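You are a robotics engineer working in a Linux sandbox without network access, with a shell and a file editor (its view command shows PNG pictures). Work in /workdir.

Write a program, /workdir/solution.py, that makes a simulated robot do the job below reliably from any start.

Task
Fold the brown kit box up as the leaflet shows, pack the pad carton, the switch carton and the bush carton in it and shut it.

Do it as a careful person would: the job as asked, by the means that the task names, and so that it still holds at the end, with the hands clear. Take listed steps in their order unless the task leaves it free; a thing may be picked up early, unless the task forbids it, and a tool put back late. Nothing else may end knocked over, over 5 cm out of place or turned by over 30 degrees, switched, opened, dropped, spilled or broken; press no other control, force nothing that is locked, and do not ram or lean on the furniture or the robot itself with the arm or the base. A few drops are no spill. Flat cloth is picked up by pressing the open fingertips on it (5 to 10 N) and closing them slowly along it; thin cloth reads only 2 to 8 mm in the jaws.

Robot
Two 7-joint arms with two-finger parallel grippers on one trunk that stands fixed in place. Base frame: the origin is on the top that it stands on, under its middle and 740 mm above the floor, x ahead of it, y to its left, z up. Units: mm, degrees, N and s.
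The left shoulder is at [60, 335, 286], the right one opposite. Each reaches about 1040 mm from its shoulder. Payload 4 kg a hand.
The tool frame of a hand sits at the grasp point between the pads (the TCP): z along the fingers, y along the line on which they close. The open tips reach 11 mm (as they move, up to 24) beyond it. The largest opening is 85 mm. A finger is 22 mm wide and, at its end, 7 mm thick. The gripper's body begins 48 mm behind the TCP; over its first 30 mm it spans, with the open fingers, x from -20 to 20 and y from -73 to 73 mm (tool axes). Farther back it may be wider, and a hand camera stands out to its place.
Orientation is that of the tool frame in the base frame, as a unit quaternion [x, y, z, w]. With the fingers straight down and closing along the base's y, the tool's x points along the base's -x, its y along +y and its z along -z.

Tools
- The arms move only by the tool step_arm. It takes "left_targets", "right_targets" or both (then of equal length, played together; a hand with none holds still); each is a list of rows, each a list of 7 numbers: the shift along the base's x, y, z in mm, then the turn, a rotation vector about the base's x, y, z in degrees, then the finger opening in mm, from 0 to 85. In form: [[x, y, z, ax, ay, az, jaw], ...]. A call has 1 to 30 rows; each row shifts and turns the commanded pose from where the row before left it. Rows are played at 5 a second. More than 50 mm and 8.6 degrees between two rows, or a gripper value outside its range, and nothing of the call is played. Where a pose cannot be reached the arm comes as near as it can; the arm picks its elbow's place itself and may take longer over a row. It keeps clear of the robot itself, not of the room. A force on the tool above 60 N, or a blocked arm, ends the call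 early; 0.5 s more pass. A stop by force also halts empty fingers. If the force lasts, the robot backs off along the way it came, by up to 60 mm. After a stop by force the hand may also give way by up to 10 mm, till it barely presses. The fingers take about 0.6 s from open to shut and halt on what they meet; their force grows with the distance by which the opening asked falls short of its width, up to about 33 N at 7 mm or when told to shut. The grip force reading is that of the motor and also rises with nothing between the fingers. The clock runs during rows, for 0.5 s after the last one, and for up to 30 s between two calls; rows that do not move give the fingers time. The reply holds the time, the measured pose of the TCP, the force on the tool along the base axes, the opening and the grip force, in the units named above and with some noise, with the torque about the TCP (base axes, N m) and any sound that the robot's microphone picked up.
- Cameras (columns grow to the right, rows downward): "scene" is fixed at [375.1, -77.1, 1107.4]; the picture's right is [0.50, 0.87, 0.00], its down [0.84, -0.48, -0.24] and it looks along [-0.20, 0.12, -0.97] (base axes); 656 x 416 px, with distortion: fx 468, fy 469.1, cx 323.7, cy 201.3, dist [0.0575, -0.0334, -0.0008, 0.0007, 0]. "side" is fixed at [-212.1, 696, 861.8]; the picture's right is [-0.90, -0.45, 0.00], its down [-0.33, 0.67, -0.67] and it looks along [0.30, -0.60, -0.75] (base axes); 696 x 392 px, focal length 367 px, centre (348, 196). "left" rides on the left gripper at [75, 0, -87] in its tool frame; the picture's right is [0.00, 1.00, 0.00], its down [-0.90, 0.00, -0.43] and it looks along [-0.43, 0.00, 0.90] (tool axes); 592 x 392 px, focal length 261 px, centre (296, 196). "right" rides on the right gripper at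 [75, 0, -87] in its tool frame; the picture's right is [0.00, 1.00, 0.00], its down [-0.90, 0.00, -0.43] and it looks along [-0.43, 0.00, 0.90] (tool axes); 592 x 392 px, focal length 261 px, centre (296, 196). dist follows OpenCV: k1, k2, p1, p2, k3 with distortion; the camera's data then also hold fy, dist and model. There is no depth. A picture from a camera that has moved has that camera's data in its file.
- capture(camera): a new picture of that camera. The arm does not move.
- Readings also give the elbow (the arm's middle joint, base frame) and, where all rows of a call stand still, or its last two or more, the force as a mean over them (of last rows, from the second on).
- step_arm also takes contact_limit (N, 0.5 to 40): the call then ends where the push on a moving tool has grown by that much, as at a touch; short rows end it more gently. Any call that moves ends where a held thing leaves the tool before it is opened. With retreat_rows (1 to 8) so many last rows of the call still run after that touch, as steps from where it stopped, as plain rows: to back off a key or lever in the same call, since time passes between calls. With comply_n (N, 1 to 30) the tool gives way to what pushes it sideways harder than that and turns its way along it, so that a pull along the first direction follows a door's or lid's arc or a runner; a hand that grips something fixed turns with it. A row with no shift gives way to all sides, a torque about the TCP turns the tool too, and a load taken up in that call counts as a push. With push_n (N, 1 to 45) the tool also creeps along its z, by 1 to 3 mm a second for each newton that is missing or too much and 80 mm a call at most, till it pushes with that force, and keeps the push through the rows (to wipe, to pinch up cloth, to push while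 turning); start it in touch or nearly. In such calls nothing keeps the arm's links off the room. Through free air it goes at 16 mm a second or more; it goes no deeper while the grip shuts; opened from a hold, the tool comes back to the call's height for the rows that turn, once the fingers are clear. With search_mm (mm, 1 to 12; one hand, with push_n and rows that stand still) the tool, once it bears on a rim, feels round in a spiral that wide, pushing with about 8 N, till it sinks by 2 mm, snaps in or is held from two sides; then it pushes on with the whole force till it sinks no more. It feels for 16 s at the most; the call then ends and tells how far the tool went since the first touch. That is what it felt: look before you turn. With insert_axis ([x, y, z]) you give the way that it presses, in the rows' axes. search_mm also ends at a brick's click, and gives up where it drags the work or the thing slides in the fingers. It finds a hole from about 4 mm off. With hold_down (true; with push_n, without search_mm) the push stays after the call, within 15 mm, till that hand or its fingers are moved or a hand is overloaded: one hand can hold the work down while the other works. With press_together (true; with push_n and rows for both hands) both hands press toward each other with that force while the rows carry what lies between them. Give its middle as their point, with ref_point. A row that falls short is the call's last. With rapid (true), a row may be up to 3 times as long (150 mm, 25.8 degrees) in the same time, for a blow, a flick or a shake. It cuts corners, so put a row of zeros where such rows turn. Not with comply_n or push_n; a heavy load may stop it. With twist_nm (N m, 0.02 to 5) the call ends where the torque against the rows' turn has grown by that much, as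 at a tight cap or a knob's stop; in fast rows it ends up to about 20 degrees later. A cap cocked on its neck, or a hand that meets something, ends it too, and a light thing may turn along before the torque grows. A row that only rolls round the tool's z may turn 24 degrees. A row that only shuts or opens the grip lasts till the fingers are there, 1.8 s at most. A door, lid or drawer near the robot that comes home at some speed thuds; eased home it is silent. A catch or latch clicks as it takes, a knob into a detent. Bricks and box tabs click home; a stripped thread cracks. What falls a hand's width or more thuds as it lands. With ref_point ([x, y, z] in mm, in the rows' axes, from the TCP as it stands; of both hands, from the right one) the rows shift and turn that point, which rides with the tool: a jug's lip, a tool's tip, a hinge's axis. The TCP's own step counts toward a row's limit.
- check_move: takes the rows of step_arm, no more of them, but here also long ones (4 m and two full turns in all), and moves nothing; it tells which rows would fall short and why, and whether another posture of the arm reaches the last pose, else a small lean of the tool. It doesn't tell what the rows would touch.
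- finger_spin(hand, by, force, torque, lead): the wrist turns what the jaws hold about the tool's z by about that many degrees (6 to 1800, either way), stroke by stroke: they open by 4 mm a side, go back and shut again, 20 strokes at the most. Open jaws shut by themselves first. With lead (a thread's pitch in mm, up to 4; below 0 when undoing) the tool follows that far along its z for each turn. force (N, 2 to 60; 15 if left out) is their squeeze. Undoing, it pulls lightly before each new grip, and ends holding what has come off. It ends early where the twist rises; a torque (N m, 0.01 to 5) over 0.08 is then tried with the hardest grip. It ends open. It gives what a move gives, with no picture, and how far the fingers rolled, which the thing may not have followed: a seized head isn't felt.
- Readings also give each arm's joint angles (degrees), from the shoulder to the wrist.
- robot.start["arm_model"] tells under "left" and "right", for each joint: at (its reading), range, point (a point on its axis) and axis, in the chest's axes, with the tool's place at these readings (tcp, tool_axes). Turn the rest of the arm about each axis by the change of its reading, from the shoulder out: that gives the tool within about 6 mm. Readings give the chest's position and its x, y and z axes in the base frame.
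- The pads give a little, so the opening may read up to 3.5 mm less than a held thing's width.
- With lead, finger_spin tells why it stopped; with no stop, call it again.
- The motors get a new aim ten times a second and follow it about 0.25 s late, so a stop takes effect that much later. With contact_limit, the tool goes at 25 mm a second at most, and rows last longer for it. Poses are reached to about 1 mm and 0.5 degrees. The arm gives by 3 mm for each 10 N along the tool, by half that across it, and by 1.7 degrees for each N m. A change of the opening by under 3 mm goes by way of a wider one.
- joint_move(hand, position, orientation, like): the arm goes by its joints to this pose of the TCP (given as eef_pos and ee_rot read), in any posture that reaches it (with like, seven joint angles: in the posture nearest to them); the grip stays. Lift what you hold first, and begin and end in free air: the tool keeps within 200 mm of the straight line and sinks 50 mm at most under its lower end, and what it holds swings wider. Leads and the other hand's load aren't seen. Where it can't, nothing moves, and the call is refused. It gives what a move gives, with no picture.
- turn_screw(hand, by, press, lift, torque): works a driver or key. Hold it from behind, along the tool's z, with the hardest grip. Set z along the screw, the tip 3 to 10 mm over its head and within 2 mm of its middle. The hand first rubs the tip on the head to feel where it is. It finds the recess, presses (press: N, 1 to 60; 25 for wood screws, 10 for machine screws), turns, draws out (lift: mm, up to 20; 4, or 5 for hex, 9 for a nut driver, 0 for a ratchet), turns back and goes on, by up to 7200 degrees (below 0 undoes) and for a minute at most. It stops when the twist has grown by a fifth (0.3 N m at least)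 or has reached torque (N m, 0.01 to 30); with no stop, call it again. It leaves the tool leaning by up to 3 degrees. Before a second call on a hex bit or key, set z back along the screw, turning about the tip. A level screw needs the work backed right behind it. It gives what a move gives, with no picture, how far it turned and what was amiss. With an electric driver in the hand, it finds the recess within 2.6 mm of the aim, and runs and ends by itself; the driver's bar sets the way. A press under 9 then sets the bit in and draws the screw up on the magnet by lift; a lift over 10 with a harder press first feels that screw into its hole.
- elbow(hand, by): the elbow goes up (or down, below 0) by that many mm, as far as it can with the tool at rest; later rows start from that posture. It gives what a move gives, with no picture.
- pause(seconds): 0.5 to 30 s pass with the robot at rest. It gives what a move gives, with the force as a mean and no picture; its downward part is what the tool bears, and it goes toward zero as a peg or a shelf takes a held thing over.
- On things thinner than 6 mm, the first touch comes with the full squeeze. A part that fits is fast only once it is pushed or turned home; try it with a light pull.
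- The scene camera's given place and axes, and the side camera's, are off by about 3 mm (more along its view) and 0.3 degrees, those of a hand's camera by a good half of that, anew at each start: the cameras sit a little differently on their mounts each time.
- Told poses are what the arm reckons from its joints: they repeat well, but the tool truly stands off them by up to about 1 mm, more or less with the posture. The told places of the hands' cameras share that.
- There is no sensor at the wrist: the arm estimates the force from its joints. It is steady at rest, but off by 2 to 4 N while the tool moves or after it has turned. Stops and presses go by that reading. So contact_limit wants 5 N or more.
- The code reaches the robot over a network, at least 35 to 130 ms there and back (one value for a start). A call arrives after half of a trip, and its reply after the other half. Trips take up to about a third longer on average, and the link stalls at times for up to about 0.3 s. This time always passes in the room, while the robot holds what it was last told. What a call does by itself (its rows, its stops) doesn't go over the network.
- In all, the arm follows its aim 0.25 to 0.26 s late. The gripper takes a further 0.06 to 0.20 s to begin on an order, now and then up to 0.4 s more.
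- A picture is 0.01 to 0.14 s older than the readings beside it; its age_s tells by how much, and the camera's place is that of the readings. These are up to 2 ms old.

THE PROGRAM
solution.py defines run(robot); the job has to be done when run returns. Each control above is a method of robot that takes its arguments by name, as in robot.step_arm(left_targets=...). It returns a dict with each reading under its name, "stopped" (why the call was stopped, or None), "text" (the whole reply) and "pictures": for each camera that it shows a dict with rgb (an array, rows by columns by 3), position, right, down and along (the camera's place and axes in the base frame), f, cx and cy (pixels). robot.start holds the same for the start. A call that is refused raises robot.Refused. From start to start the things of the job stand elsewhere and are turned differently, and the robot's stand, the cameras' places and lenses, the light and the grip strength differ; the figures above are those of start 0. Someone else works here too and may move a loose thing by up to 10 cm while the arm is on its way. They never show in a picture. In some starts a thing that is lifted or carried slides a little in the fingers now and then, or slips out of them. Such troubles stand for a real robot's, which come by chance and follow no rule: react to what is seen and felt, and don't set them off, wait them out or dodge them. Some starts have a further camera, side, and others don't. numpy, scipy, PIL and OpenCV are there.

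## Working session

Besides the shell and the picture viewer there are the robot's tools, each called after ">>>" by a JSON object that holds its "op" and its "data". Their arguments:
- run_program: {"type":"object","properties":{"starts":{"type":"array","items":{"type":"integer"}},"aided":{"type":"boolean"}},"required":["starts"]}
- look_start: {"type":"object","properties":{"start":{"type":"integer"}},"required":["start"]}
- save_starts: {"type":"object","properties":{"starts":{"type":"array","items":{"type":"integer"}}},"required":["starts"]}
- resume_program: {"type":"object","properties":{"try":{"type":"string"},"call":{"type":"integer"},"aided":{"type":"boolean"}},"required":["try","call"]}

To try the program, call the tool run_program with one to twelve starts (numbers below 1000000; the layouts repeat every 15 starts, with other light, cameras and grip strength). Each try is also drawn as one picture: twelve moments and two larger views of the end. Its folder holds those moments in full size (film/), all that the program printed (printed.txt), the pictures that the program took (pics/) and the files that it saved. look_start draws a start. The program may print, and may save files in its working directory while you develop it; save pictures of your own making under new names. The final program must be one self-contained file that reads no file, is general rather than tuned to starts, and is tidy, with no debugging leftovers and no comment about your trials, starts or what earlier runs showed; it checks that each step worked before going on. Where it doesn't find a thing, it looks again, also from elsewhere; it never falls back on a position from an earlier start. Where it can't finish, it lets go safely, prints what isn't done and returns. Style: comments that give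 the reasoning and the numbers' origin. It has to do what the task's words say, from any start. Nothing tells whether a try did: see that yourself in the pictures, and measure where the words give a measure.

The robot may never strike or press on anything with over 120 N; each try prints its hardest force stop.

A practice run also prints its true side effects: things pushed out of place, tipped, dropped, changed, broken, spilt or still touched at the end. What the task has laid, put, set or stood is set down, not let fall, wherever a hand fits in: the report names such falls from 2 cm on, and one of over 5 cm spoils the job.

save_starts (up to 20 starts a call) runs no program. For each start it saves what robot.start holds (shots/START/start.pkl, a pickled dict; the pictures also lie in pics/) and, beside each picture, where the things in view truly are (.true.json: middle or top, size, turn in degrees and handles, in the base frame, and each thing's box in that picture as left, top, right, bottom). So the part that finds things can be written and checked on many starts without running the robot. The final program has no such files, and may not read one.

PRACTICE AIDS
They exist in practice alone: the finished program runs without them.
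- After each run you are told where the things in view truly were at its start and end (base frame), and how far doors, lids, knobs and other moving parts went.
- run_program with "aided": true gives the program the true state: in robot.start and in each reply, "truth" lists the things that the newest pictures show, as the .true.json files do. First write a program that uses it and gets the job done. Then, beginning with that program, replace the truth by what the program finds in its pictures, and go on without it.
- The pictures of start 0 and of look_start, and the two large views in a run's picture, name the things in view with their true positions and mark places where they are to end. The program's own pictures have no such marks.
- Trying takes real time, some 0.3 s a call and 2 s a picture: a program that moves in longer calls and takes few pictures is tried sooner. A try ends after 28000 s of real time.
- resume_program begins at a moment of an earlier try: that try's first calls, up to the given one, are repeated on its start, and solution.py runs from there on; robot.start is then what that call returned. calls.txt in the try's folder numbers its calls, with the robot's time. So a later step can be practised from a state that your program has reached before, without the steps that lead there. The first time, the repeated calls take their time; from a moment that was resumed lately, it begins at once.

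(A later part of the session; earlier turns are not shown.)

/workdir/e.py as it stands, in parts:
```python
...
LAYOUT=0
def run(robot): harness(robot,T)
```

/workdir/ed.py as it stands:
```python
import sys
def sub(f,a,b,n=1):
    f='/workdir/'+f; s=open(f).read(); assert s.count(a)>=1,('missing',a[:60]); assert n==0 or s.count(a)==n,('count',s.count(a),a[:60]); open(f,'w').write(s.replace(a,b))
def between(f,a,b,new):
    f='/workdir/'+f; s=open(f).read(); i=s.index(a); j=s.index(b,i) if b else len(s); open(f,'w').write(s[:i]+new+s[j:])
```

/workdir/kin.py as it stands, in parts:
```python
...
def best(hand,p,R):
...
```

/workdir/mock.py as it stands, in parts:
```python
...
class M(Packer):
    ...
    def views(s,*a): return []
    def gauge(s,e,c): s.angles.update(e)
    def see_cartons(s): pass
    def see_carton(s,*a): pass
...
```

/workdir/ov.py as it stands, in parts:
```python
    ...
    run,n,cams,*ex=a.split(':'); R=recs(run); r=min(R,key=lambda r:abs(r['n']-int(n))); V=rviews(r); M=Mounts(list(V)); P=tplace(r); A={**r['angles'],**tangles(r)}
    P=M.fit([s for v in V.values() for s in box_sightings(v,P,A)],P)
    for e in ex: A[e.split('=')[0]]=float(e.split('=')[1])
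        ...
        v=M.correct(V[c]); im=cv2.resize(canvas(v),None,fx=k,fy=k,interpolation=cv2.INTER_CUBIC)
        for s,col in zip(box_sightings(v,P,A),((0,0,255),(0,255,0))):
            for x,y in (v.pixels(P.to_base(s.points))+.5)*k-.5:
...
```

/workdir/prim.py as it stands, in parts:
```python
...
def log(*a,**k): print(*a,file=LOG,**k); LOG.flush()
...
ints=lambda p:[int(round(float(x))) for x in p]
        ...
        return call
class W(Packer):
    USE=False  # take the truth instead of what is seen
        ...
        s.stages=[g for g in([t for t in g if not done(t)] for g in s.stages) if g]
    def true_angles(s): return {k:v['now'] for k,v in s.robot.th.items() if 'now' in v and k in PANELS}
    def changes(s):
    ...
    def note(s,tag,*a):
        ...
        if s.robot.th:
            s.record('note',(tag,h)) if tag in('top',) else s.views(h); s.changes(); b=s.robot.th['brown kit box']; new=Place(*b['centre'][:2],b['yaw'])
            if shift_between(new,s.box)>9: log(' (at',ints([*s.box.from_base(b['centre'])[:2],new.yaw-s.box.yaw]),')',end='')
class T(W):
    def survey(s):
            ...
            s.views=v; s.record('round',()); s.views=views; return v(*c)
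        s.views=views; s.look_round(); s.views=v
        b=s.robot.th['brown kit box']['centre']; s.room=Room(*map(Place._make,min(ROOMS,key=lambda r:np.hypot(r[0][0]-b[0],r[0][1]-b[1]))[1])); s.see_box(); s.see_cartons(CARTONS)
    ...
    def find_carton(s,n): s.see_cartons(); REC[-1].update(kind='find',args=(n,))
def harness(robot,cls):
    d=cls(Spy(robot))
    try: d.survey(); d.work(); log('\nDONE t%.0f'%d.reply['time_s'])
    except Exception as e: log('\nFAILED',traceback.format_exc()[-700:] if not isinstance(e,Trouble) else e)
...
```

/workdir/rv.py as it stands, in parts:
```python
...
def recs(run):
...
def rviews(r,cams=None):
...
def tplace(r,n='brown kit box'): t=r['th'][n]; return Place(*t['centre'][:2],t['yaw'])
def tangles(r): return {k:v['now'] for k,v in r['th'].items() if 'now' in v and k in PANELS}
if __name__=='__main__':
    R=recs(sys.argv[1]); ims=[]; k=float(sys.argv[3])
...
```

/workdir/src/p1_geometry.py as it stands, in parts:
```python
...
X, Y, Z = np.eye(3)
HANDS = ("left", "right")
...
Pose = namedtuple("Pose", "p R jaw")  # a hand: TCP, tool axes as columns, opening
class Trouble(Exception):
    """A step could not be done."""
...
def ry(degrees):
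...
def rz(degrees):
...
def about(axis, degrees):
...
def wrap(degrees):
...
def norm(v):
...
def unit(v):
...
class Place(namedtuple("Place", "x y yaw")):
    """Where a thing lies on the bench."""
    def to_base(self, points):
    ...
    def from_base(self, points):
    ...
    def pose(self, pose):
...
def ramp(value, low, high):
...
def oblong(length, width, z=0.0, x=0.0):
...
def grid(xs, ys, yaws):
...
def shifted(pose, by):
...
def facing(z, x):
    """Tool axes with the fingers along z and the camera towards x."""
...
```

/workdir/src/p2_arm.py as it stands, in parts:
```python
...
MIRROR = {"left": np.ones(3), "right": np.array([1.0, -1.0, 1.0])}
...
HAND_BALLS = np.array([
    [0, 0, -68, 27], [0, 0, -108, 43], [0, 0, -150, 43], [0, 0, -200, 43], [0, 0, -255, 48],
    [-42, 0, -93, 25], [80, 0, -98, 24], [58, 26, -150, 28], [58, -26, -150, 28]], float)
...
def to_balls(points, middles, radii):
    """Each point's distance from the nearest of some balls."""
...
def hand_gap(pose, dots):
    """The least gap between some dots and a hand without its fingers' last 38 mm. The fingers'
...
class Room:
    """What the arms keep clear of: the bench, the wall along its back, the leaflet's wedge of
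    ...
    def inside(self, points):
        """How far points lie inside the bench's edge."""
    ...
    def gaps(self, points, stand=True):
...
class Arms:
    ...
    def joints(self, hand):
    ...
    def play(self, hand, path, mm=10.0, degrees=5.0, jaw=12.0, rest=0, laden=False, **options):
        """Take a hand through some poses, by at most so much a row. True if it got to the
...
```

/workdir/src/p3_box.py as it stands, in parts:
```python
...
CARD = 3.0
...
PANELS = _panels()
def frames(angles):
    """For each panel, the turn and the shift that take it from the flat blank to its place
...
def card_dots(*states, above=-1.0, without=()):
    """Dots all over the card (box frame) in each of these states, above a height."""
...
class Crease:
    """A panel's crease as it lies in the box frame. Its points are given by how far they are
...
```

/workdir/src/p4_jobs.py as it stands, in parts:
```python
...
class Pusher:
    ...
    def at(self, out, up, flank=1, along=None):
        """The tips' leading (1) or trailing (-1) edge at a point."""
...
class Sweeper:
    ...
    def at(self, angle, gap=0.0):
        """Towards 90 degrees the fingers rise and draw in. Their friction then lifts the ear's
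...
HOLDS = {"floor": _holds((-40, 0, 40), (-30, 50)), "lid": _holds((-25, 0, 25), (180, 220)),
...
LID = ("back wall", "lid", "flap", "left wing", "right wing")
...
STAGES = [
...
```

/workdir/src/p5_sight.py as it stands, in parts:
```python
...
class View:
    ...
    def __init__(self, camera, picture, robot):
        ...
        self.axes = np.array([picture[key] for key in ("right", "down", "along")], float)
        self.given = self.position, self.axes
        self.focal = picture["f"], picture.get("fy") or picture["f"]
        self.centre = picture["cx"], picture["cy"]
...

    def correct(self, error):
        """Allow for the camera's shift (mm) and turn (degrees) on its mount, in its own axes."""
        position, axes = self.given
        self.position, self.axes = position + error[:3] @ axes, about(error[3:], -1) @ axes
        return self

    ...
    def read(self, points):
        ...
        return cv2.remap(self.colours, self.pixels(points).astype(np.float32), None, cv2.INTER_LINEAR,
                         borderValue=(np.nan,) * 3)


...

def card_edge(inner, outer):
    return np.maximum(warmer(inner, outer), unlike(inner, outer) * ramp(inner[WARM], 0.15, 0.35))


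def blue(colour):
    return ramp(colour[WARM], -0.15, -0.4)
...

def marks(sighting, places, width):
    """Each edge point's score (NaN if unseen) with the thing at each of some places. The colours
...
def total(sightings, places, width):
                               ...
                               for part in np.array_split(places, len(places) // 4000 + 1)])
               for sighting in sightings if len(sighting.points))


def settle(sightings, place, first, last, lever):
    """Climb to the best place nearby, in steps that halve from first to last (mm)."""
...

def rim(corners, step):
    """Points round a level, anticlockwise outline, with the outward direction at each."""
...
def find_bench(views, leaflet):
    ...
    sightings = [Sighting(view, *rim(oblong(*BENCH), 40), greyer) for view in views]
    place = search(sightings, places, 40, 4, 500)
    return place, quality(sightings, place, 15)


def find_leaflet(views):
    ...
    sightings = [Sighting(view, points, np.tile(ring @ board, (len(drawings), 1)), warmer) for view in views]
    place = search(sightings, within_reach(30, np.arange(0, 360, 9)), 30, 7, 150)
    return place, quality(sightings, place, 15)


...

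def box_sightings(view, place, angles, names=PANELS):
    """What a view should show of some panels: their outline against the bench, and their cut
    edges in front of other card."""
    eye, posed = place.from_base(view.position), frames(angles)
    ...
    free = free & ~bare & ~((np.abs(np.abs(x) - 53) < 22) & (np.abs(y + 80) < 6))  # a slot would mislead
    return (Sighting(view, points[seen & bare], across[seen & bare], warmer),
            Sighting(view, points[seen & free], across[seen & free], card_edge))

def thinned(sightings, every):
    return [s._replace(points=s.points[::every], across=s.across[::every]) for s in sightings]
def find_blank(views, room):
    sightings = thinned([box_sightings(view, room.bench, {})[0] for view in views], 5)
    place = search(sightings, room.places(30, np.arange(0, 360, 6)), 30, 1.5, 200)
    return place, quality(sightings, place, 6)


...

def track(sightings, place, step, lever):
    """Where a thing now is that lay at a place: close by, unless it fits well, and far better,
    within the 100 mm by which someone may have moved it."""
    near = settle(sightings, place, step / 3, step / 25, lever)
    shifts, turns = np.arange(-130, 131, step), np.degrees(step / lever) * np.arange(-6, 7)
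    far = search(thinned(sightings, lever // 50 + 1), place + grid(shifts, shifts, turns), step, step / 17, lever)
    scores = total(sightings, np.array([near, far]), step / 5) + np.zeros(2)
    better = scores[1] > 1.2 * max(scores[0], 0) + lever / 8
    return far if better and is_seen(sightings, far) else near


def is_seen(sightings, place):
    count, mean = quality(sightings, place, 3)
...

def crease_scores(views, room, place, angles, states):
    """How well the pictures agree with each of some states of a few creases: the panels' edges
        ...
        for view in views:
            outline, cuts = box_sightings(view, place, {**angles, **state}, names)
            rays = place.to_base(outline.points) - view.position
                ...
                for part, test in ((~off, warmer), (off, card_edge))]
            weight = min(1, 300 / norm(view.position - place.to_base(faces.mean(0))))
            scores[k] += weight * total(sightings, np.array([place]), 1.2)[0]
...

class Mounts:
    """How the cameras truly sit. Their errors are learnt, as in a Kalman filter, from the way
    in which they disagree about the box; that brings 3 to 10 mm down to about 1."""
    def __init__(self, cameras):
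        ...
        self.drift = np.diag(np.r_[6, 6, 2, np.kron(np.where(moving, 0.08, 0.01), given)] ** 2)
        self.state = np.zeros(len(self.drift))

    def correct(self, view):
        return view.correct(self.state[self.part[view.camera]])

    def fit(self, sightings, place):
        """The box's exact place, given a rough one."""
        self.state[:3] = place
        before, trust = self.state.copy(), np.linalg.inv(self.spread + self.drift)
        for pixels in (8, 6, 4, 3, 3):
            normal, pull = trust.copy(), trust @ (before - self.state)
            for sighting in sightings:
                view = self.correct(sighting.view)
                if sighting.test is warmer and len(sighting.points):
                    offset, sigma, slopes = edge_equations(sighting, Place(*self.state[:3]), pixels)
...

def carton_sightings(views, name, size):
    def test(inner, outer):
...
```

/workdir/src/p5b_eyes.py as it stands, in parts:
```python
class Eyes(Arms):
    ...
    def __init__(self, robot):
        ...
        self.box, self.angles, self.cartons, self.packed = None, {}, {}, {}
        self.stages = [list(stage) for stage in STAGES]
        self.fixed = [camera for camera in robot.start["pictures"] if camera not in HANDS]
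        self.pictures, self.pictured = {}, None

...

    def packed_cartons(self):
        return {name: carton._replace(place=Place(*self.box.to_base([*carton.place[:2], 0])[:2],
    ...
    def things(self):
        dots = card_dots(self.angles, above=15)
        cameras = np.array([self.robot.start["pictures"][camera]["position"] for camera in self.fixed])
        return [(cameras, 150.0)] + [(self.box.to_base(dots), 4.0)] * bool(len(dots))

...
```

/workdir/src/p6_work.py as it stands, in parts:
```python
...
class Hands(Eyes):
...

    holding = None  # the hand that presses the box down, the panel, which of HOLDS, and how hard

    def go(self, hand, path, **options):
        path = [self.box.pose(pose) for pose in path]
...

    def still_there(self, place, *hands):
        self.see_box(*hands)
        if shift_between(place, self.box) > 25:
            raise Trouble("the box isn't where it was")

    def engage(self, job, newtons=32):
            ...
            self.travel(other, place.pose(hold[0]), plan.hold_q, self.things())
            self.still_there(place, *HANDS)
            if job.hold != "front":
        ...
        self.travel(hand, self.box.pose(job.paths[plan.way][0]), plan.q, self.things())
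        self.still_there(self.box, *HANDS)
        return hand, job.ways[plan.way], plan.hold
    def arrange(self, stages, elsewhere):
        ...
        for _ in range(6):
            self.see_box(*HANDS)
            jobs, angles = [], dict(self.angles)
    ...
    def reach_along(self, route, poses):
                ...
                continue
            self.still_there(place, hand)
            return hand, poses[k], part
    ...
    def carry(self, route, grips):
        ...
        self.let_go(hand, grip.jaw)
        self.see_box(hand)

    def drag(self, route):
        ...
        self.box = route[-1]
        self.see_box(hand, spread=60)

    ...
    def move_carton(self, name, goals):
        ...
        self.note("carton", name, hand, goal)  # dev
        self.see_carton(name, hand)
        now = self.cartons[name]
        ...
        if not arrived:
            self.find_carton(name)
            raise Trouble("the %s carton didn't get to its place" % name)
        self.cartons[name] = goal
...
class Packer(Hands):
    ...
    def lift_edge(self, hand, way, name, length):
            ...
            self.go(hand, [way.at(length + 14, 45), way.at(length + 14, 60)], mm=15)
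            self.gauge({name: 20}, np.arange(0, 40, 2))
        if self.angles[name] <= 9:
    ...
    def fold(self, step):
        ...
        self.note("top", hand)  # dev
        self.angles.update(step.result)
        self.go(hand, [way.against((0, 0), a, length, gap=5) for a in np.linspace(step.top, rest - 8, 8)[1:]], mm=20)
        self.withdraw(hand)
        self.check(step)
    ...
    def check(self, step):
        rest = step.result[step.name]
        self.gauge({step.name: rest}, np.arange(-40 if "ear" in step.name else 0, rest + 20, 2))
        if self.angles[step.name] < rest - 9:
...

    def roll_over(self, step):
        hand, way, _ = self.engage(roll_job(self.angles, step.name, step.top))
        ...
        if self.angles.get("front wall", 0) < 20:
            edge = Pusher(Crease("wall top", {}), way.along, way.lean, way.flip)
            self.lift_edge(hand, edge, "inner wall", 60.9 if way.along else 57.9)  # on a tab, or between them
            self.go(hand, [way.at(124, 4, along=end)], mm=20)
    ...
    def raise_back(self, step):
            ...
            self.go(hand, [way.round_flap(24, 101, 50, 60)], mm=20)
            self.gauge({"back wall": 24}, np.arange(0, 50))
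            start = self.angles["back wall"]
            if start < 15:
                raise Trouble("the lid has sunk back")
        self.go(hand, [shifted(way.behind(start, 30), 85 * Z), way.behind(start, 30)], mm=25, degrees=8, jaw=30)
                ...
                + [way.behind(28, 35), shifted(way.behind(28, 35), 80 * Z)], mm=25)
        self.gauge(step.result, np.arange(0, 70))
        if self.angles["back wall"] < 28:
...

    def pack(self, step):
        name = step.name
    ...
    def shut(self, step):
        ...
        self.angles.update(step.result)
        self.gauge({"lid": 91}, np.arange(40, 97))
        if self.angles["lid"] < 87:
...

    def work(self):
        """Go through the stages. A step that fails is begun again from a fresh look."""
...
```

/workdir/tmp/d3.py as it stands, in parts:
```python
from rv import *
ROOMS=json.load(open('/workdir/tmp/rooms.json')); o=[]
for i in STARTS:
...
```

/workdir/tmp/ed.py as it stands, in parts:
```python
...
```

View /workdir/start0/pics/000_scene.png

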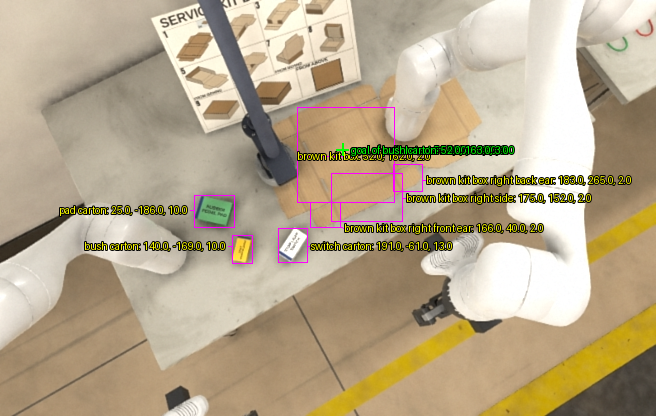

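```bash
cd /workdir && cat pv.py vis.py; cat > tmp/c1.py <<'EOF'
from rv import *
ims=[]
for run in ('037_start9','037_start11','037_start1'):
    R=recs(run); seen=set()
    for r in R:
        if r['kind']=='carton':
            n=r['args'][0]; key=(n,r['cartons'][n][2])
            if key in seen: continue
            seen.add(key); V=rviews(r); t=np.array(r['th'][n+' carton']['centre'],float)
            for c in (r['args'][1],'scene'):
                v=V[c]; x,y=v.pixels(t); s=60*v.focal[0]/norm(t-v.position)
                im=cv2.getRectSubPix(v.pic['rgb'][...,::-1].copy(),(int(2*s),int(2*s)),(float(x),float(y))); ims.append(cv2.resize(im,(110,110),interpolation=cv2.INTER_CUBIC))
sheet(ims,12,'tmp/a.jpg')
EOF
./py tmp/c1.py
```

```text
import glob,sys,time,pickle,json,os
for f in sorted(glob.glob('/workdir/src/p*.py')): exec(compile(open(f).read(),f,'exec'))
from lay import truth
from vis import sheet,rect
STARTS=sorted(int(x) for x in os.listdir('/workdir/shots'))
def start(i,cams=None):
    s=pickle.load(open(f'/workdir/shots/{i}/start.pkl','rb')); b=robot_balls(s); V={}
    for k,p in s['pictures'].items():
        if cams is None or k in cams: V[k]=View(k,p,b); V[k].pic=p
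    return s,V
def canvas(v):
    im=v.pic['rgb'][...,::-1].copy(); m=np.isnan(v.colours[...,0]); im[m]=im[m]*.6+[80,0,0]; return im
def dots(im,v,P,c=(0,0,255),r=1):
    for x,y in v.pixels(np.asarray(P,float)).reshape(-1,2):
        if abs(x)<2e3 and abs(y)<2e3: cv2.circle(im,(int(x*16),int(y*16)),int(r*16),c,-1,cv2.LINE_AA,4)
import numpy as np,cv2,json
def proj(c,P):
    d=np.asarray(P,float)-np.array(c['position']);z=d@np.array(c['along'])
    x=d@np.array(c['right'])/z;y=d@np.array(c['down'])/z
    if c.get('dist') is not None:
        k1,k2,p1,p2,k3=c['dist'];r2=np.minimum(x*x+y*y,1.5);k=1+k1*r2+k2*r2**2+k3*r2**3
        x,y=x*k+2*p1*x*y+p2*(r2+2*x*x),y*k+p1*(r2+2*y*y)+2*p2*x*y
    o=np.stack([c['f']*x+c['cx'],c.get('fy',c['f'])*y+c['cy']],-1)
    o[z<=0]=-1e4
    return o
def load(f):
    c=json.load(open(f.replace('.png','.json')));c['rgb']=cv2.imread(f)[...,::-1].copy();return c
def rect(c,org,ex,ey,w,h):
    j,i=np.meshgrid(np.arange(w),np.arange(h))
    P=np.array(org,float)+j[...,None]*np.array(ex)+i[...,None]*np.array(ey)
    uv=proj(c,P).astype(np.float32)
    return cv2.remap(c['rgb'],uv[...,0],uv[...,1],cv2.INTER_CUBIC)[...,::-1].copy()
def sheet(ims,n,out):
    ims=list(ims);h=max(i.shape[0] for i in ims);w=max(i.shape[1] for i in ims)
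    ims=[cv2.copyMakeBorder(i,0,h-i.shape[0],0,w-i.shape[1],0) for i in ims]
    while len(ims)%n: ims.append(ims[0]*0)
    cv2.imwrite(out,np.vstack([np.hstack(ims[i:i+n]) for i in range(0,len(ims),n)]))
```

View /workdir/tmp/a.jpg

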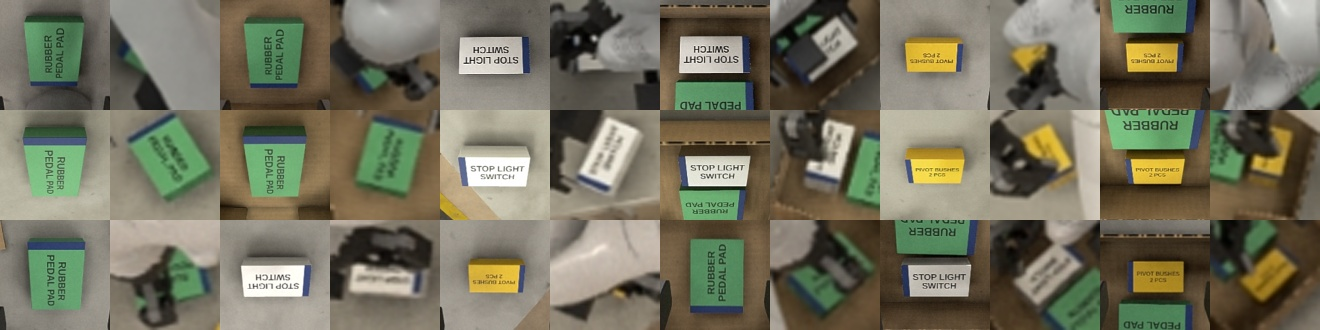

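```bash
cd /workdir && cp -r src tmp/src_ctx6 && cat > tmp/e1.py <<'EOF'
from ed import *
f='src/p5_sight.py'
sub(f,"        self.given = self.position, self.axes\n","        self.given, self.cast = (self.position, self.axes), np.zeros(3, np.float32)\n")
sub(f,'''    def correct(self, error):
        """Allow for the camera's shift (mm) and turn (degrees) on its mount, in its own axes."""
        position, axes = self.given
        self.position, self.axes = position + error[:3] @ axes, about(error[3:], -1) @ axes
''','''    def correct(self, error, cast):
        """Allow for the camera's shift (mm) and turn (degrees) on its mount, in its own axes."""
        position, axes = self.given
        self.position, self.axes, self.cast = position + error[:3] @ axes, about(error[3:], -1) @ axes, cast
''')
sub(f,"borderValue=(np.nan,) * 3)\n","borderValue=(np.nan,) * 3) - self.cast\n")
sub(f,'''    place = search(sightings, places, 40, 4, 500)
    return place, quality(sightings, place, 15)
''','''    place = search(sightings, places, 40, 4, 500)
    return place if is_seen(sightings, place, 15) else None
''')
sub(f,'''30, 7, 150)
    return place, quality(sightings, place, 15)
''','''30, 7, 150)
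    return place if is_seen(sightings, place, 15) else None
''')
sub(f,'''30, 1.5, 200)
    return place, quality(sightings, place, 6)
''','''30, 1.5, 200)
    return place if is_seen(sightings, place, 6) else None
''')
between(f,"def track(","def crease_scores",'''def track(sightings, place, step, lever):
    """Where a thing now is that lay at a place: close by, unless it fits well, and far better,
    within the 100 mm by which someone may have moved it."""
    near = settle(sightings, place, step / 3, step / 25, lever)
    shifts, turns = np.arange(-130, 131, step), np.degrees(step / lever) * np.arange(-6, 7)
    far = search(thinned(sightings, lever // 50 + 1), place + grid(shifts, shifts, turns), step, step / 17, lever)
    scores = total(sightings, np.array([near, far]), step / 5)
    better = scores[1] > 1.2 * max(scores[0], 0) + lever / 8
    return far if better and is_seen(sightings, far) else near


''')
sub(f,'''def rim(corners, step):''','''def is_seen(sightings, place, width=3):
    """Things score 0.5 and more where they are, and chance edges up to 0.25."""
    count, mean = quality(sightings, place, width)
    return count >= 16 and mean > 0.25 + 1.4 / np.sqrt(count)


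def rim(corners, step):''')
sub(f,'''               for sighting in sightings if len(sighting.points))


def settle''','''               for sighting in sightings if len(sighting.points)) + np.zeros(len(places))


def settle''')
sub(f,'''class Mounts:
    """How the cameras truly sit. Their errors''','''class Cameras:
    """How the cameras truly sit, and their colour casts. Their errors''')
sub(f,'''        self.state = np.zeros(len(self.drift))

    def correct(self, view):
        return view.correct(self.state[self.part[view.camera]])
''','''        self.state = np.zeros(len(self.drift))
        self.casts = {camera: np.zeros(3, np.float32) for camera in cameras}

    def correct(self, view):
        return view.correct(self.state[self.part[view.camera]], self.casts[view.camera])

    def balance(self, views, bare):
        """Learn the casts from some points of bare bench."""
        for camera, cast in self.casts.items():
            colours = np.vstack([view.read(bare[None])[0] + view.cast for view in views if view.camera == camera])
            if np.isfinite(colours[LIGHT]).sum() > 30:
                cast[1:] = np.nanmedian(colours, 0)[1:] - 0.05
''')
between(f,"def carton_sightings(",None,'''def carton_sightings(views, name, size, z):
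    """The edges of a carton's top. The stripe takes 0.29 of the carton's height from its length."""
    def test(inner, outer):
        step = 0.7 * unlike(inner, outer) + 0.3 * ramp(norm(inner - outer), 0.3, 0.9)
        if name == "switch":  # as grey as the bench, but lighter
            step = ramp((inner - outer)[LIGHT] + np.abs(inner - outer)[WARM], 0.04, 0.3)
        return CARTONS[name].colour(inner) * step

    def striped(inner, outer):
        return test(inner, outer) * ramp((inner - outer)[WARM], 0.05, 0.3) * ramp(outer[WARM], 0.05, -0.25)

    (length, width, height), upright = size, size == CARTONS[name].size
    stripe = 0.29 * height * upright
    points, across = rim(oblong(length - stripe, width, z + height, stripe / 2), 9)
    end = np.nonzero((across[:, 0] < -0.5) & upright)[0]
    return [Sighting(view, points[part], across[part], check) for view in views
            for part, check in ((..., test), (end, striped))]


def either_way(sightings, place):
    """A carton's place, with its stripe at the end where that shows best."""
    both = [settle(sightings, place._replace(yaw=place.yaw + turn), 3, 0.3, 35) for turn in (0, 180)]
    return both[np.argmax(total(sightings, np.array(both), 2))]


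def find_carton(views, name, places):
    """A carton's place and its size as it lies, upright or tipped on its side. None if unseen."""
    length, width, height = CARTONS[name].size
    found = []
    for size, liking in [((length, width, height), 1)] + [((length, height, width), 0.8)] * (width < 45):
        sightings = carton_sightings(views, name, size, 0)
        place = either_way(sightings, search(sightings, places, 10, 1, 35))
        if is_seen(sightings, place):
            found.append((liking * total(sightings, np.array([place]), 1.5)[0], place, size))
    return max(found)[1:] if found else None
''')
between(f,"def blue(colour):","def marks(","")

f='src/p5b_eyes.py'
between(f,"        self.fixed = [camera","    def packed_cartons",'''        self.cameras = Cameras(robot.start["pictures"])
        self.pictures, self.pictured = [], None

    def views(self):
        """What the cameras show; the pictures serve till the robot next moves."""
        if self.pictured is not self.reply:
            robot, self.pictured = robot_balls(self.reply), self.reply
            self.pictures = [View(camera, self.robot.capture(camera=camera)["pictures"][camera], robot)
                             for camera in self.cameras.part]
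        return [self.cameras.correct(view) for view in self.pictures]

    def look_round(self, rise):
        """Pictures with the hands raised and rolled, which is safe before the room is known."""
        views, ways = [], {hand: np.sign(self.joints(hand)[6]) * MIRROR[hand][1] for hand in HANDS}
        for up in (rise, 0):
            for hand in HANDS:
                raised = shifted(self.told[hand], up * Z)
                self.play(hand, [raised, raised._replace(R=rz(90 * ways[hand]) @ raised.R)], mm=40, degrees=8)
            views += [view for view in self.views() if view.camera in HANDS or not up]
        return views

    def looks(self, *points):
        """Views from where the cameras are, and then of each point from a side not yet taken."""
        yield self.views()
        taken = [view.position for view in self.views()]
        dots = self.box.to_base(card_dots(self.angles))
        for point in points:
            poses = [Pose(point - axes @ [30, 0, 250], axes, 85.0) for tilt in (20, 0, 40)
                     for azimuth in range(0, 360, 30) for axes in [rz(azimuth) @ ry(tilt) @ facing(-Z, X)]]
            poses = [pose for pose in poses if hand_gap(pose, dots) > 70
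                     and cdist([pose.p + pose.R @ HAND_BALLS[6, :3]], taken).min() > 150]
            try:
                hand, _ = self.alone([[pose] for pose in poses])
            except Unreachable:
                continue
            taken += [view.position for view in self.views() if view.camera == hand]
            yield self.views()

    def survey(self):
        """Find the room, the flat blank and the cartons."""
        views = self.views()
        for rise in (130, 50, -110):
            views += self.look_round(rise)
            leaflet = find_leaflet(views)
            bench = leaflet and find_bench(views, leaflet)
            blank = bench and find_blank(views, Room(bench, leaflet))
            if blank:
                break
        else:
            raise Trouble("the leaflet, the bench or the flat box can't be found")
        self.room = Room(bench, leaflet)
        self.box = self.cameras.fit([s for view in views for s in box_sightings(view, blank, {})], blank)
        bare = self.room.places(25, [0]) * [1, 1, 0]
        self.cameras.balance(views, bare[np.min([self.room.inside(bare), self.room.gaps(bare), to_balls(
            bare, self.box.to_base(card_dots({})), 0)], 0) > 30])
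        for name in CARTONS:
            self.find_carton(name, self.box.to_base(0 * Z), [self.cameras.correct(view) for view in views])

    def spot_box(self, doubtful=()):
        """Take the box's place from the present views. False if they don't show it."""
        def sightings(place):
            names = firm_panels(self.angles, doubtful)
            return [s for view in self.views() for s in box_sightings(view, place, self.angles, names)]

        place = track(sightings(self.box), self.box, 18, 150)
        if not is_seen(sightings(place), place):
            return False
        self.box = self.cameras.fit(sightings(place), place)
        return True

    def see_box(self):
        if not any(self.spot_box() for _ in self.looks(*[self.box.to_base(0 * Z)] * 3)):
            raise Trouble("the box can't be seen")

    def gauge(self, name, expected, choices, views=()):
        """Read a crease's angle from the present views and some earlier ones. Where they show
        little, the expected angle is the likeliest."""
        self.angles[name] = expected
        self.spot_box([name])
        scores = crease_scores([*views, *self.views()], self.room, self.box, self.angles,
                               [{name: angle} for angle in choices])
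        self.angles[name] = float(choices[np.argmax(scores - 3 * ramp(np.abs(choices - expected), 2, 14))])
        return self.angles[name]

    def inspect(self, name, expected, least, choices):
        """Make sure that a crease has kept some angle; two more looks come before the verdict no."""
        seen, middle = [], Crease(name, self.angles).point(0, 20)
        for views in self.looks(*[self.box.to_base(middle)] * 2):
            if self.gauge(name, expected, choices, seen) >= least:
                return
            seen += [view for view in views if view.camera in HANDS]
        raise Trouble("the %s stands at %d degrees only" % (name, self.angles[name]))

    def see_carton(self, name):
        """Follow a carton, unless the robot or the box hide it."""
        carton, posed = self.cartons[name], frames(self.angles)
        top = self.box.from_base([*carton.place[:2], carton.z + carton.size[2]])
        views = [view for view in self.views() for eye in [self.box.from_base(view.position)]
                 if card_depth(eye, unit(top - eye)[None], posed)[0] > norm(top - eye)]
        sightings = carton_sightings(views, name, carton.size, carton.z)
        place = either_way(sightings, track(sightings, carton.place, 10, 35))
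        count, mean = quality(sightings, place, 3)
        if is_seen(sightings, place):
            self.cartons[name] = self.lying(place, carton.size)
        elif count >= 20 and mean < 0.3:
            self.find_carton(name, carton.place.to_base(0 * Z))
            raise Trouble("the %s carton isn't where it was" % name)

    def see_cartons(self):
        for name in self.cartons:
            self.see_carton(name)

    def find_carton(self, name, near, earlier=()):
        """Search the whole bench for a carton: from here, then round a point, then elsewhere."""
        places = self.room.places(12, np.arange(0, 180, 20))
        places = places[self.room.gaps(places * [1, 1, 0]) > 10]
        for views in self.looks(near, near, *self.room.bench.to_base(oblong(600, 300))):
            found = find_carton([*earlier, *(view for view in views if view not in earlier)], name, places)
            if found:
                self.cartons[name] = self.lying(*found)
                return
        raise Trouble("the %s carton can't be found" % name)

    def lying(self, place, size):
        over = self.box.from_base([*place[:2], 10])
        return Carton(place, size, CARD * np.isfinite(card_depth(over, -Z[None], frames(self.angles))[0]))

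''')
sub(f,'''        cameras = np.array([self.robot.start["pictures"][camera]["position"] for camera in self.fixed])
''','''        cameras = np.array([shot["position"] for camera, shot in self.robot.start["pictures"].items()
                            if camera not in HANDS])
''')
sub(f,'''        self.stages = [list(stage) for stage in STAGES]
''','''        self.stages = [list(stage) for stage in STAGES]
        self.holding = None  # the hand that presses the box down, the panel, which of HOLDS, and how hard
''')
f='src/p6_work.py'
sub(f,'''    holding = None  # the hand that presses the box down, the panel, which of HOLDS, and how hard

''','')
sub(f,'''    def still_there(self, place, *hands):
        self.see_box(*hands)
        if shift_between(place, self.box) > 25:
''','''    def still_there(self, place):
        if not self.spot_box() or shift_between(place, self.box) > 25:
''')
sub(f,"self.still_there(place, *HANDS)","self.still_there(place)")
sub(f,"self.still_there(self.box, *HANDS)","self.still_there(self.box)")
sub(f,"self.still_there(place, hand)","self.still_there(place)")
sub(f,'''        self.angles.update(step.result)
        self.see_box(*HANDS)
''','''        self.angles.update(step.result)
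''')
sub(f,"self.see_box(*HANDS)","self.see_box()",0)
sub(f,"self.see_box(hand)","self.see_box()")
sub(f,"self.see_box(hand, spread=60)","self.see_box()")
sub(f,"self.see_carton(name, hand)","self.see_carton(name)",0)
sub(f,"self.find_carton(name)\n","self.find_carton(name, self.told[hand].p * [1, 1, 0])\n")
sub(f,"self.gauge({name: 20}, np.arange(0, 40, 2))","self.gauge(name, 20, np.arange(0, 40, 2))")
between(f,"        self.gauge({step.name: rest}","    def roll_over",'''        self.inspect(step.name, rest, rest - 9, np.arange(-40 if "ear" in step.name else 0, rest + 20, 2))

''')
sub(f,'''            self.gauge({"back wall": 24}, np.arange(0, 50))
            start = self.angles["back wall"]
            if start < 15:
''','''            start = self.gauge("back wall", 24, np.arange(0, 50))
            if start < 15:
''')
between(f,"        self.gauge(step.result, np.arange(0, 70))","    def pack(",'''        self.inspect("back wall", 39, 28, np.arange(0, 70))

''')
between(f,'''        self.gauge({"lid": 91}''',"    def work(",'''        self.inspect("lid", 91, 87, np.arange(40, 97))

''')
EOF
./py tmp/e1.py
cat > tmp/rp.py <<'EOF'
# replay of recorded perception calls through the real Eyes code
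from rv import *
from multiprocessing import Pool
ROOMS=json.load(open('/workdir/tmp/rooms.json'))
I=lambda p:str(np.round(p).astype(int).tolist()).replace(' ','')
D=lambda a,b:np.r_[a[0]-b[0],a[1]-b[1],wrap(a[2]-b[2])]
sh=lambda k:''.join(w[:2] for w in k.split())
class R(Eyes):
    def __init__(s,cams): s.cameras=Cameras(cams); s.cams=cams; s.angles={}; s.cartons={}; s.packed={}; s.out=[]
    def load(s,r): s.V=list(rviews(r,s.cams).values()); s.r=r
    def views(s): return [s.cameras.correct(v) for v in s.V]
    def look_round(s,rise):
        s.load(s.round[0]); a=[v for v in s.views() if v.camera in HANDS]; s.load(s.round[1]); return a+s.views()
    def looks(s,*p):
        yield s.views(); s.out.append('LOOK#%d'%s.r['n'])
def f(a):
    run,cams=a; RR=recs(run); cams=[c for c in cams if c in RR[0]['pics']]; e=R(cams); out=e.out; t0=time.time(); EB=[]; EC={}; last=None; what=os.environ.get('W','bgc')
    e.load(RR[0]); e.round=RR[1:3]
    try: e.survey()
    except Trouble as x: print(run,'SURVEY',x,*out); return
    r=RR[3]; out+=[I(D(e.room.bench,ROOMS[str(int(run.split('start')[1])%15)][0])),I(D(e.box,tplace(r)))]+[I(D(c.place,tplace(r,n+' carton')))+('' if c.size==CARTONS[n].size else 'SIDE') for n,c in e.cartons.items()]+['%.0fs'%(time.time()-t0)]
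    for r in RR[3:]:
        if r['kind'] not in('box','gauge','carton','cartons') or (r['kind'],r['n'])==last or r['box'] is None: continue
        last=r['kind'],r['n']; e.load(r); e.angles=dict(r['angles']); e.box=Place(*r['box']); T=tplace(r); ta=tangles(r)
        if abs(e.angles.get('lid',0)-ta.get('lid',0))>25 and r['kind']!='gauge': continue
        if r['kind']=='box' and 'b' in what:
            ok=e.spot_box(); S=[s for v in e.views() for s in box_sightings(v,e.box,e.angles,firm_panels(e.angles))]; q=quality(S,e.box,3)
            EB.append([norm(D(e.box,T)[:2]),abs(D(e.box,T)[2]),q[1]-1.4/q[0]**.5])
            if not ok or EB[-1][0]>4.5: out.append('box#%d%s%s/%.2f'%(r['n'],I(D(e.box,T)),ok,q[1]))
        elif r['kind']=='gauge' and 'g' in what:
            name,ex,C=r['args'] if len(r['args'])==3 else (*list(r['args'][0].items())[0],r['args'][1]); t=ta[name]+(ta.get('wall top',0) if name=='inner wall' else 0)
            g=e.gauge(name,ex,C)
            if abs(g-t)>3.5: out.append('%s#%d:%.0f/%.0f'%(sh(name),r['n'],g,t))
        elif r['kind'][0]=='c' and 'c' in what:
            e.box=T
            for n in r['args'][:1] or [n for n,c in r['cartons'].items() if not c[2]]:
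                p,size,z=r['cartons'][n]; e.cartons[n]=old=Carton(Place(*p),size,z)
                try: e.see_carton(n)
                except Trouble as x: out.append('#%d %s'%(r['n'],x))
                c=e.cartons[n]; d=D(c.place,tplace(r,n+' carton'))
                if n+' carton' in r['fresh']:
                    EC.setdefault(r['kind'],[]).append([norm(d[:2]),abs(wrap(2*d[2])/2),c is old])
                    if norm(d[:2])>(4 if r['args'] else 8) or (r['args'] and c is old): out.append('%s#%d%s%s'%(n,r['n'],I(d),'unseen'*(c is old)))
    if EB: EB=np.array(EB); out+=['| box %.1f/%.1f a%.1f q%.2f'%(np.median(EB[:,0]),*EB.max(0)[:2],EB[:,2].min())]
    for k,x in EC.items(): x=np.array(x); out+=['| %s %.1f/%.1f a%.0f un%d/%d'%(k,np.median(x[:,0]),*x.max(0)[:2],x[:,2].sum(),len(x))]
    print(run,len(cams),*out,'%.0fs'%(time.time()-t0),flush=True)
if __name__=='__main__': Pool(2).map(f,[(r,('scene','left','right')+('side',)*int(os.environ.get('SIDE',0))) for r in sys.argv[1:]],1)
EOF
timeout 570 ./py tmp/rp.py 037_start9 037_start11
```

```text
037_start11 3 [-5,0,0] [-1,0,0] [-4,0,1] [-1,1,-2] [0,-1,0] 36s risi#79:20/24 fl#374:26/21 li#534:87/32 li#573:89/19 | box 1.1/4.1 a0.9 q0.34 | cartons 2.1/5.8 a3 un5/42 | carton 1.2/3.7 a2 un0/6 112s
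037_start9 3 [0,-5,1] [-1,-1,0] [0,-2,-1] [-1,1,1] [0,0,0] 40s box#320[0,1,0]False/0.30 lewi#351:100/95 li#565:86/28 li#651:88/17 li#690:88/13 | box 1.8/3.7 a1.4 q0.23 | cartons 1.2/7.9 a5 un11/45 | carton 2.3/3.6 a1 un0/6 116s
```

```bash
cd /workdir && sed -i 's/Mounts/Cameras/' ov.py && ./py - <<'EOF'
from rv import *
for run in ('037_start9','037_start11','037_start1'):
    for r in recs(run):
        if r['kind']=='gauge' and 'lid' in r['args'][0]: a=tangles(r); print(run,r['n'],{k:round(a[k]) for k in LID})
EOF
./py ov.py 0.7 037_start9:320:scene,left,right
```

```text
037_start9 565 {'back wall': 71, 'lid': 28, 'flap': 62, 'left wing': 95, 'right wing': 96}
037_start9 651 {'back wall': 23, 'lid': 17, 'flap': 70, 'left wing': 95, 'right wing': 96}
037_start9 690 {'back wall': 23, 'lid': 13, 'flap': 65, 'left wing': 95, 'right wing': 96}
037_start11 534 {'back wall': 74, 'lid': 32, 'flap': 65, 'left wing': 93, 'right wing': 96}
037_start11 573 {'back wall': 31, 'lid': 19, 'flap': 65, 'left wing': 93, 'right wing': 96}
037_start1 664 {'back wall': 70, 'lid': 31, 'flap': 58, 'left wing': 96, 'right wing': 97}
037_start1 701 {'back wall': 32, 'lid': 21, 'flap': 58, 'left wing': 96, 'right wing': 97}
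```

View /workdir/tmp/a.jpg

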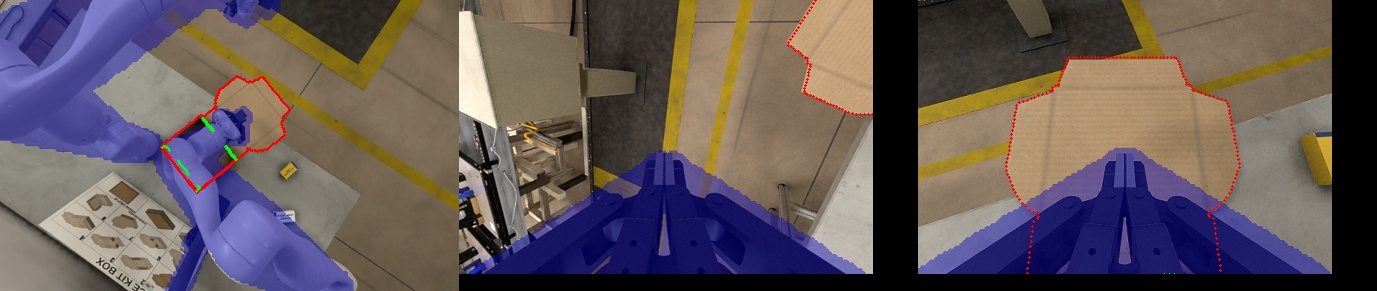

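```bash
cd /workdir && cat > tmp/e2.py <<'EOF'
from ed import *
f='src/p5_sight.py'
sub(f,'''def card_edge(inner, outer):
    return np.maximum(warmer(inner, outer), unlike(inner, outer) * ramp(inner[WARM], 0.15, 0.35))
''','''def cut_edge(inner, outer):
    return unlike(inner, outer) * ramp(inner[WARM], 0.12, 0.3)


def overhang(inner, outer):
    """Beyond the bench lies the room's floor, which has nearly the card's colour."""
    return np.maximum(warmer(inner, outer), cut_edge(inner, outer))
''')
sub(f,'''def box_sightings(view, place, angles, names=PANELS):
    """What a view should show of some panels: their outline against the bench, and their cut
    edges in front of other card."""''','''def box_sightings(view, room, place, angles, names=PANELS):
    """What a view should show of some panels: their outline against the bench and beyond it,
    and their cut edges in front of other card."""''')
between(f,"    return (Sighting(view, points[seen & bare]","def thinned",'''    off = room.inside(place.to_base(np.c_[x, y, 0 * x])) < 0
    return [Sighting(view, points[seen & part], across[seen & part], test)
            for part, test in ((bare & ~off, warmer), (bare & off, overhang), (free, cut_edge))]


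''')
sub(f,"box_sightings(view, room.bench, {})","box_sightings(view, room, room.bench, {})")
between(f,"            outline, cuts = box_sightings","            weight = min",'''            sightings = box_sightings(view, room, place, {**angles, **state}, names)
            sightings.append(Sighting(view, faces, 0 * faces, covered))
''')
sub(f,"sighting.test is warmer and","sighting.test is not cut_edge and")
sub(f,'''def crease_scores(''','''def sweep(name, low, high):
    return [{name: angle} for angle in range(low, high, 2)]


def crease_scores(''')
f='src/p5b_eyes.py'
sub(f,"box_sightings(view, blank, {})","box_sightings(view, self.room, blank, {})")
sub(f,"box_sightings(view, place, self.angles, names)","box_sightings(view, self.room, place, self.angles, names)")
between(f,"    def gauge(","    def see_carton(",'''    def gauge(self, name, expected, states, earlier=()):
        """Read a crease's angle: which of some states do the views show? Where they show little,
        the expected angle is the likeliest."""
        self.angles[name] = expected
        self.spot_box([other for other in states[0] if states[0][other] != states[-1][other]])
        scores = crease_scores([*earlier, *self.views()], self.room, self.box, self.angles, states)
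        surprise = ramp(np.abs([state[name] - expected for state in states]), 2, 14)
        self.angles.update(states[np.argmax(scores - 3 * surprise)])
        return self.angles[name]

    def inspect(self, name, expected, least, states):
        """Make sure that a crease has kept some angle; two more looks come before a no."""
        earlier, middle = [], Crease(name, self.angles).point(0, 20)
        for views in self.looks(*[self.box.to_base(middle)] * 2):
            if self.gauge(name, expected, states, earlier) >= least:
                return
            earlier += [view for view in views if view.camera in HANDS]
        raise Trouble("the %s stands at %d degrees only" % (name, self.angles[name]))

''')
f='src/p6_work.py'
sub(f,"self.gauge(name, 20, np.arange(0, 40, 2))","self.gauge(name, 20, sweep(name, 0, 40))")
sub(f,'np.arange(-40 if "ear" in step.name else 0, rest + 20, 2)','sweep(step.name, -40 * ("ear" in step.name), rest + 20)')
sub(f,'np.arange(0, 50))','sweep("back wall", 0, 50))')
sub(f,'np.arange(0, 70))','sweep("back wall", 0, 70))')
sub(f,'''        self.inspect("lid", 91, 87, np.arange(40, 97))
''','''        ajar = itertools.product(range(16, 90, 2), range(10, 60, 7), [64])
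        self.inspect("lid", 91, 87, [{**self.angles, **dict(zip(LID, state))}
                                     for state in [*ajar, *((89, lid, 88) for lid in range(66, 97))]])
''')
sub('ov.py',"P=M.fit([s for v in V.values() for s in box_sightings(v,P,A)],P)","RM=Room(*map(Place._make,json.load(open('tmp/rooms.json'))[str(int(run.split('start')[1])%15)])); P=M.fit([s for v in V.values() for s in box_sightings(v,RM,P,A)],P)")
sub('ov.py',"zip(box_sightings(v,P,A),((0,0,255),(0,255,0)))","zip(box_sightings(v,RM,P,A),((0,0,255),(255,0,255),(0,255,0)))")
sub('tmp/rp.py',"            g=e.gauge(name,ex,C)\n","""            if not isinstance(C[0],dict): C=[{name:c} for c in C] if name!='lid' else [{**e.angles,**dict(zip(LID,st))} for st in [*itertools.product(range(16,90,2),range(10,60,7),[64]),*((89,l,88) for l in range(66,97))]]
            g=e.gauge(name,ex,C)
            if name=='lid': out.append('bw%d/%d'%(e.angles['back wall'],ta['back wall']))
""")
EOF
./py tmp/e2.py; W=bg timeout 570 ./py tmp/rp.py 037_start9 037_start11 037_start1 037_start0
```

```text
multiprocessing.pool.RemoteTraceback: 
"""
Traceback (most recent call last):
  File "/workdir/tmp/rp.py", line 27, in f
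    ok=e.spot_box(); S=[s for v in e.views() for s in box_sightings(v,e.box,e.angles,firm_panels(e.angles))]; q=quality(S,e.box,3)
                                                      ~~~~~~~~~~~~~^^^^^^^^^^^^^^^^^^^^^^^^^^^^^^^^^^^^^^^^
  File "/workdir/src/p5_sight.py", line 215, in box_sightings
    eye, posed = place.from_base(view.position), frames(angles)
                 ^^^^^^^^^^^^^^^
AttributeError: 'dict' object has no attribute 'from_base'
"""

The above exception was the direct cause of the following exception:

Traceback (most recent call last):
  File "/workdir/tmp/rp.py", line 49, in <module>
    if __name__=='__main__': Pool(2).map(f,[(r,('scene','left','right')+('side',)*int(os.environ.get('SIDE',0))) for r in sys.argv[1:]],1)
                             ~~~~~~~~~~~^^^^^^^^^^^^^^^^^^^^^^^^^^^^^^^^^^^^^^^^^^^^^^^^^^^^^^^^^^^^^^^^^^^^^^^^^^^^^^^^^^^^^^^^^^^^^^^^^^
AttributeError: 'dict' object has no attribute 'from_base'
```

```bash
cd /workdir && sed -i 's/box_sightings(v,e.box/box_sightings(v,e.room,e.box/' tmp/rp.py && cat >> src/p6_work.py <<'EOF'


def run(robot):
    packer = Packer(robot)
    try:
        packer.survey()
        packer.work()
        print("The box is folded, packed and shut.")
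    except (Trouble, robot.Refused) as why:
        left = [step.name + " carton" * (step.name in SLOTS) for stage in packer.stages for step in stage]
        print("Giving up, as %s. Not done: %s." % (why, ", ".join(left)))
    packer.hands_off()
EOF
cat > tmp/e3.py <<'EOF'
from ed import *
f='prim.py'
between(f,"class W(Packer):","    def true_angles",'''D=lambda a,b:np.r_[a[0]-b[0],a[1]-b[1],wrap(a[2]-b[2])]
class W(Packer):
    last={}
    def record(s,kind,args):
        s.views(); r=s.robot
        REC.append(dict(kind=kind,args=args,n=r.n,reply={k:v for k,v in s.reply.items() if k not in('pictures','text','truth')},pics=r.shot,box=s.box and tuple(s.box),angles=dict(s.angles),
            cartons={k:(tuple(c.place),c.size,c.z) for k,c in {**s.cartons,**s.packed_cartons()}.items()},th=dict(r.th),fresh=set(r.fresh)))
    def true(s,n):
        t=s.robot.th.get(n); return Place(*t['centre'][:2],t['yaw']) if n in s.robot.fresh else None
    def survey(s):
        s.record('start',())
        if s.reply['time_s']>8: return s.resumed()
        v=s.views
        def views():
            s.views=v; s.pictured is s.reply or s.record('round',()); s.views=views; return v()
        s.views=views; super().survey(); s.views=v
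        log('bench',ints(s.room.bench),*s.cameras.part,end=''); s.box_error(); [s.carton_error(n) for n in s.cartons]
    def resumed(s):
        s.room=Room(*map(Place._make,ROOMS[LAYOUT][1]))
        for h in HANDS: s.withdraw(h)
        V=s.views(); th=s.robot.th; at=lambda n:Place(*th[n]['centre'][:2],th[n]['yaw']); s.box=at('brown kit box'); s.angles=a={k:v for k,v in s.true_angles().items() if abs(v)>4}
        for n in CARTONS:
            if n+' carton' not in th: s.packed[n]=Carton(Place(SLOTS[n],3,90),CARTONS[n].size,3); continue
            c=s.cartons[n]=s.lying(at(n+' carton'),CARTONS[n].size); p=s.box.from_base([*c.place[:2],0])
            if np.abs(p).max()<85: s.packed[n]=s.cartons.pop(n)._replace(place=Place(*p[:2],c.place.yaw-s.box.yaw))
        done=lambda t:t.name in s.packed if t.name in SLOTS else a.get(t.name,0)>t.result[t.name]-9
        s.stages=[g for g in([t for t in g if not done(t)] for g in s.stages) if g]
    def box_error(s):
        t=s.true('brown kit box')
        if t and shift_between(t,s.box)>6: log(' (ERR',ints(D(s.box,t)),')',end='')
        s.changes()
    def carton_error(s,n):
        t=s.true(n+' carton'); c=s.cartons[n]
        if t and norm(D(c.place,t)[:2])>6: log(' (ERR',n,ints(D(c.place,t)),')',end='')
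        if c.size!=CARTONS[n].size: log(' SIDE',n,end='')
    def spot_box(s,doubtful=()):
        if not doubtful: s.record('box',())
        old=s.box; ok=super().spot_box(doubtful)
        if not ok: log(' UNSEEN#%d'%s.robot.n,end='')
        if shift_between(old,s.box)>9: log(' (box',ints(D(s.box,old)),')',end='')
        s.box_error(); return ok
    def gauge(s,name,e,states,earlier=()):
        s.record('gauge',(name,e,states)); g=super().gauge(name,e,states,earlier); log(' g%d'%g,end=''); return g
    def see_carton(s,n):
        s.record('carton',(n,)); old=s.cartons[n].place
        try: super().see_carton(n)
        finally:
            if norm(D(s.cartons[n].place,old)[:2])>8: log(' (%s#%d'%(n,s.robot.n),ints(D(s.cartons[n].place,old)),')',end='')
            s.carton_error(n)
    def looks(s,*p):
        for k,v in enumerate(super().looks(*p)):
            if k: log(' LOOK#%d'%s.robot.n,end=''); s.record('look',())
            yield v
''')
between(f,"class T(W):","def harness","")
sub(f,"s.views(h); s.changes()","s.robot.capture(camera=h); s.changes()")
sub(f,"s.record('note',(tag,h)) if tag in('top',) else ","")
sub(f,"try: d.survey(); d.work(); log","try: d.survey(); d.work(); d.hands_off(); log")
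sub('e.py',"harness(robot,T)","harness(robot,W)")
sub('mock.py',"s.look_round()","s.look_round(130)")
sub('mock.py',"    def gauge(s,e,c): s.angles.update(e)\n","    def gauge(s,n,e,*a): s.angles[n]=e; return e\n    def spot_box(s,*a): return True\n")
EOF
./py tmp/e3.py; ./build prim.py e.py; W=bg timeout 570 ./py tmp/rp.py 037_start9 037_start11 037_start1 037_start0
```

```text
037_start11 3 [-5,0,0] [-1,0,0] [-4,0,1] [-1,1,-2] [0,-1,0] 36s risi#79:20/24 fl#374:26/21 bw74/73 bw38/31 li#573:10/19 | box 1.1/4.0 a0.9 q0.45 102s
037_start9 3 [0,-5,1] [-1,-1,0] [0,-2,-1] [-1,1,1] [0,0,0] 35s lewi#351:100/95 bw78/70 li#565:17/28 bw18/22 li#651:24/17 bw20/22 li#690:17/13 | box 1.9/3.8 a1.4 q0.38 106s
037_start0 3 [5,0,0] [-2,0,-1] [0,2,-1] [0,0,2] [0,0,2] 28s | box 1.1/2.0 a0.7 q0.45 35s
037_start1 3 [-5,0,0] [0,-1,0] [0,0,0] [0,0,0] [-1,0,0] 28s bw76/70 li#664:24/31 bw34/31 li#701:17/21 | box 1.0/2.5 a0.5 q0.53 83s
```

```bash
cd /workdir && ./mm 11 9
```

```text
===== 11
| lesi r2 1.0 | risi l9 1.0 | rifrea l2 1.0 | lefrea l4 1.0 | frwa l8 0.7 | lebaea r2 0.7 
 MOVE [314, 388, 108] [278, 339, 383] 265 | ribaea l12 0.8 | riwi l4 1.0 | lewi l19 0.9 | fl l8 1.0 | bawa l6 1.0 | pa C pad l [275, 341, 113] | sw C switch l [327, 364, -66] | bu C bush l [225, 319, -66] | li l2 0.9 [571s cpu35] END 272 calls

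===== 9
| risi l8 1.0 
 MOVE [203, 127, -9] [244, 175, -11] 57 | lesi r16 1.0 | rifrea r2 1.0 | lefrea r11 0.7 | frwa r7 0.1 | ribaea l14 0.9 
 MOVE [244, 175, -11] [262, -58, -1] 244 C bush r [265, -242, 211] | lebaea r10 0.6 | riwi l4 1.0 | lewi r0 0.6 | fl l8 1.0 | bawa l2 0.6 | pa C pad l [260, -55, -91] | sw C switch l [317, -57, -91] | bu C bush l [205, -54, -91] | li l6 1.0 [656s cpu110] END 320 calls
```

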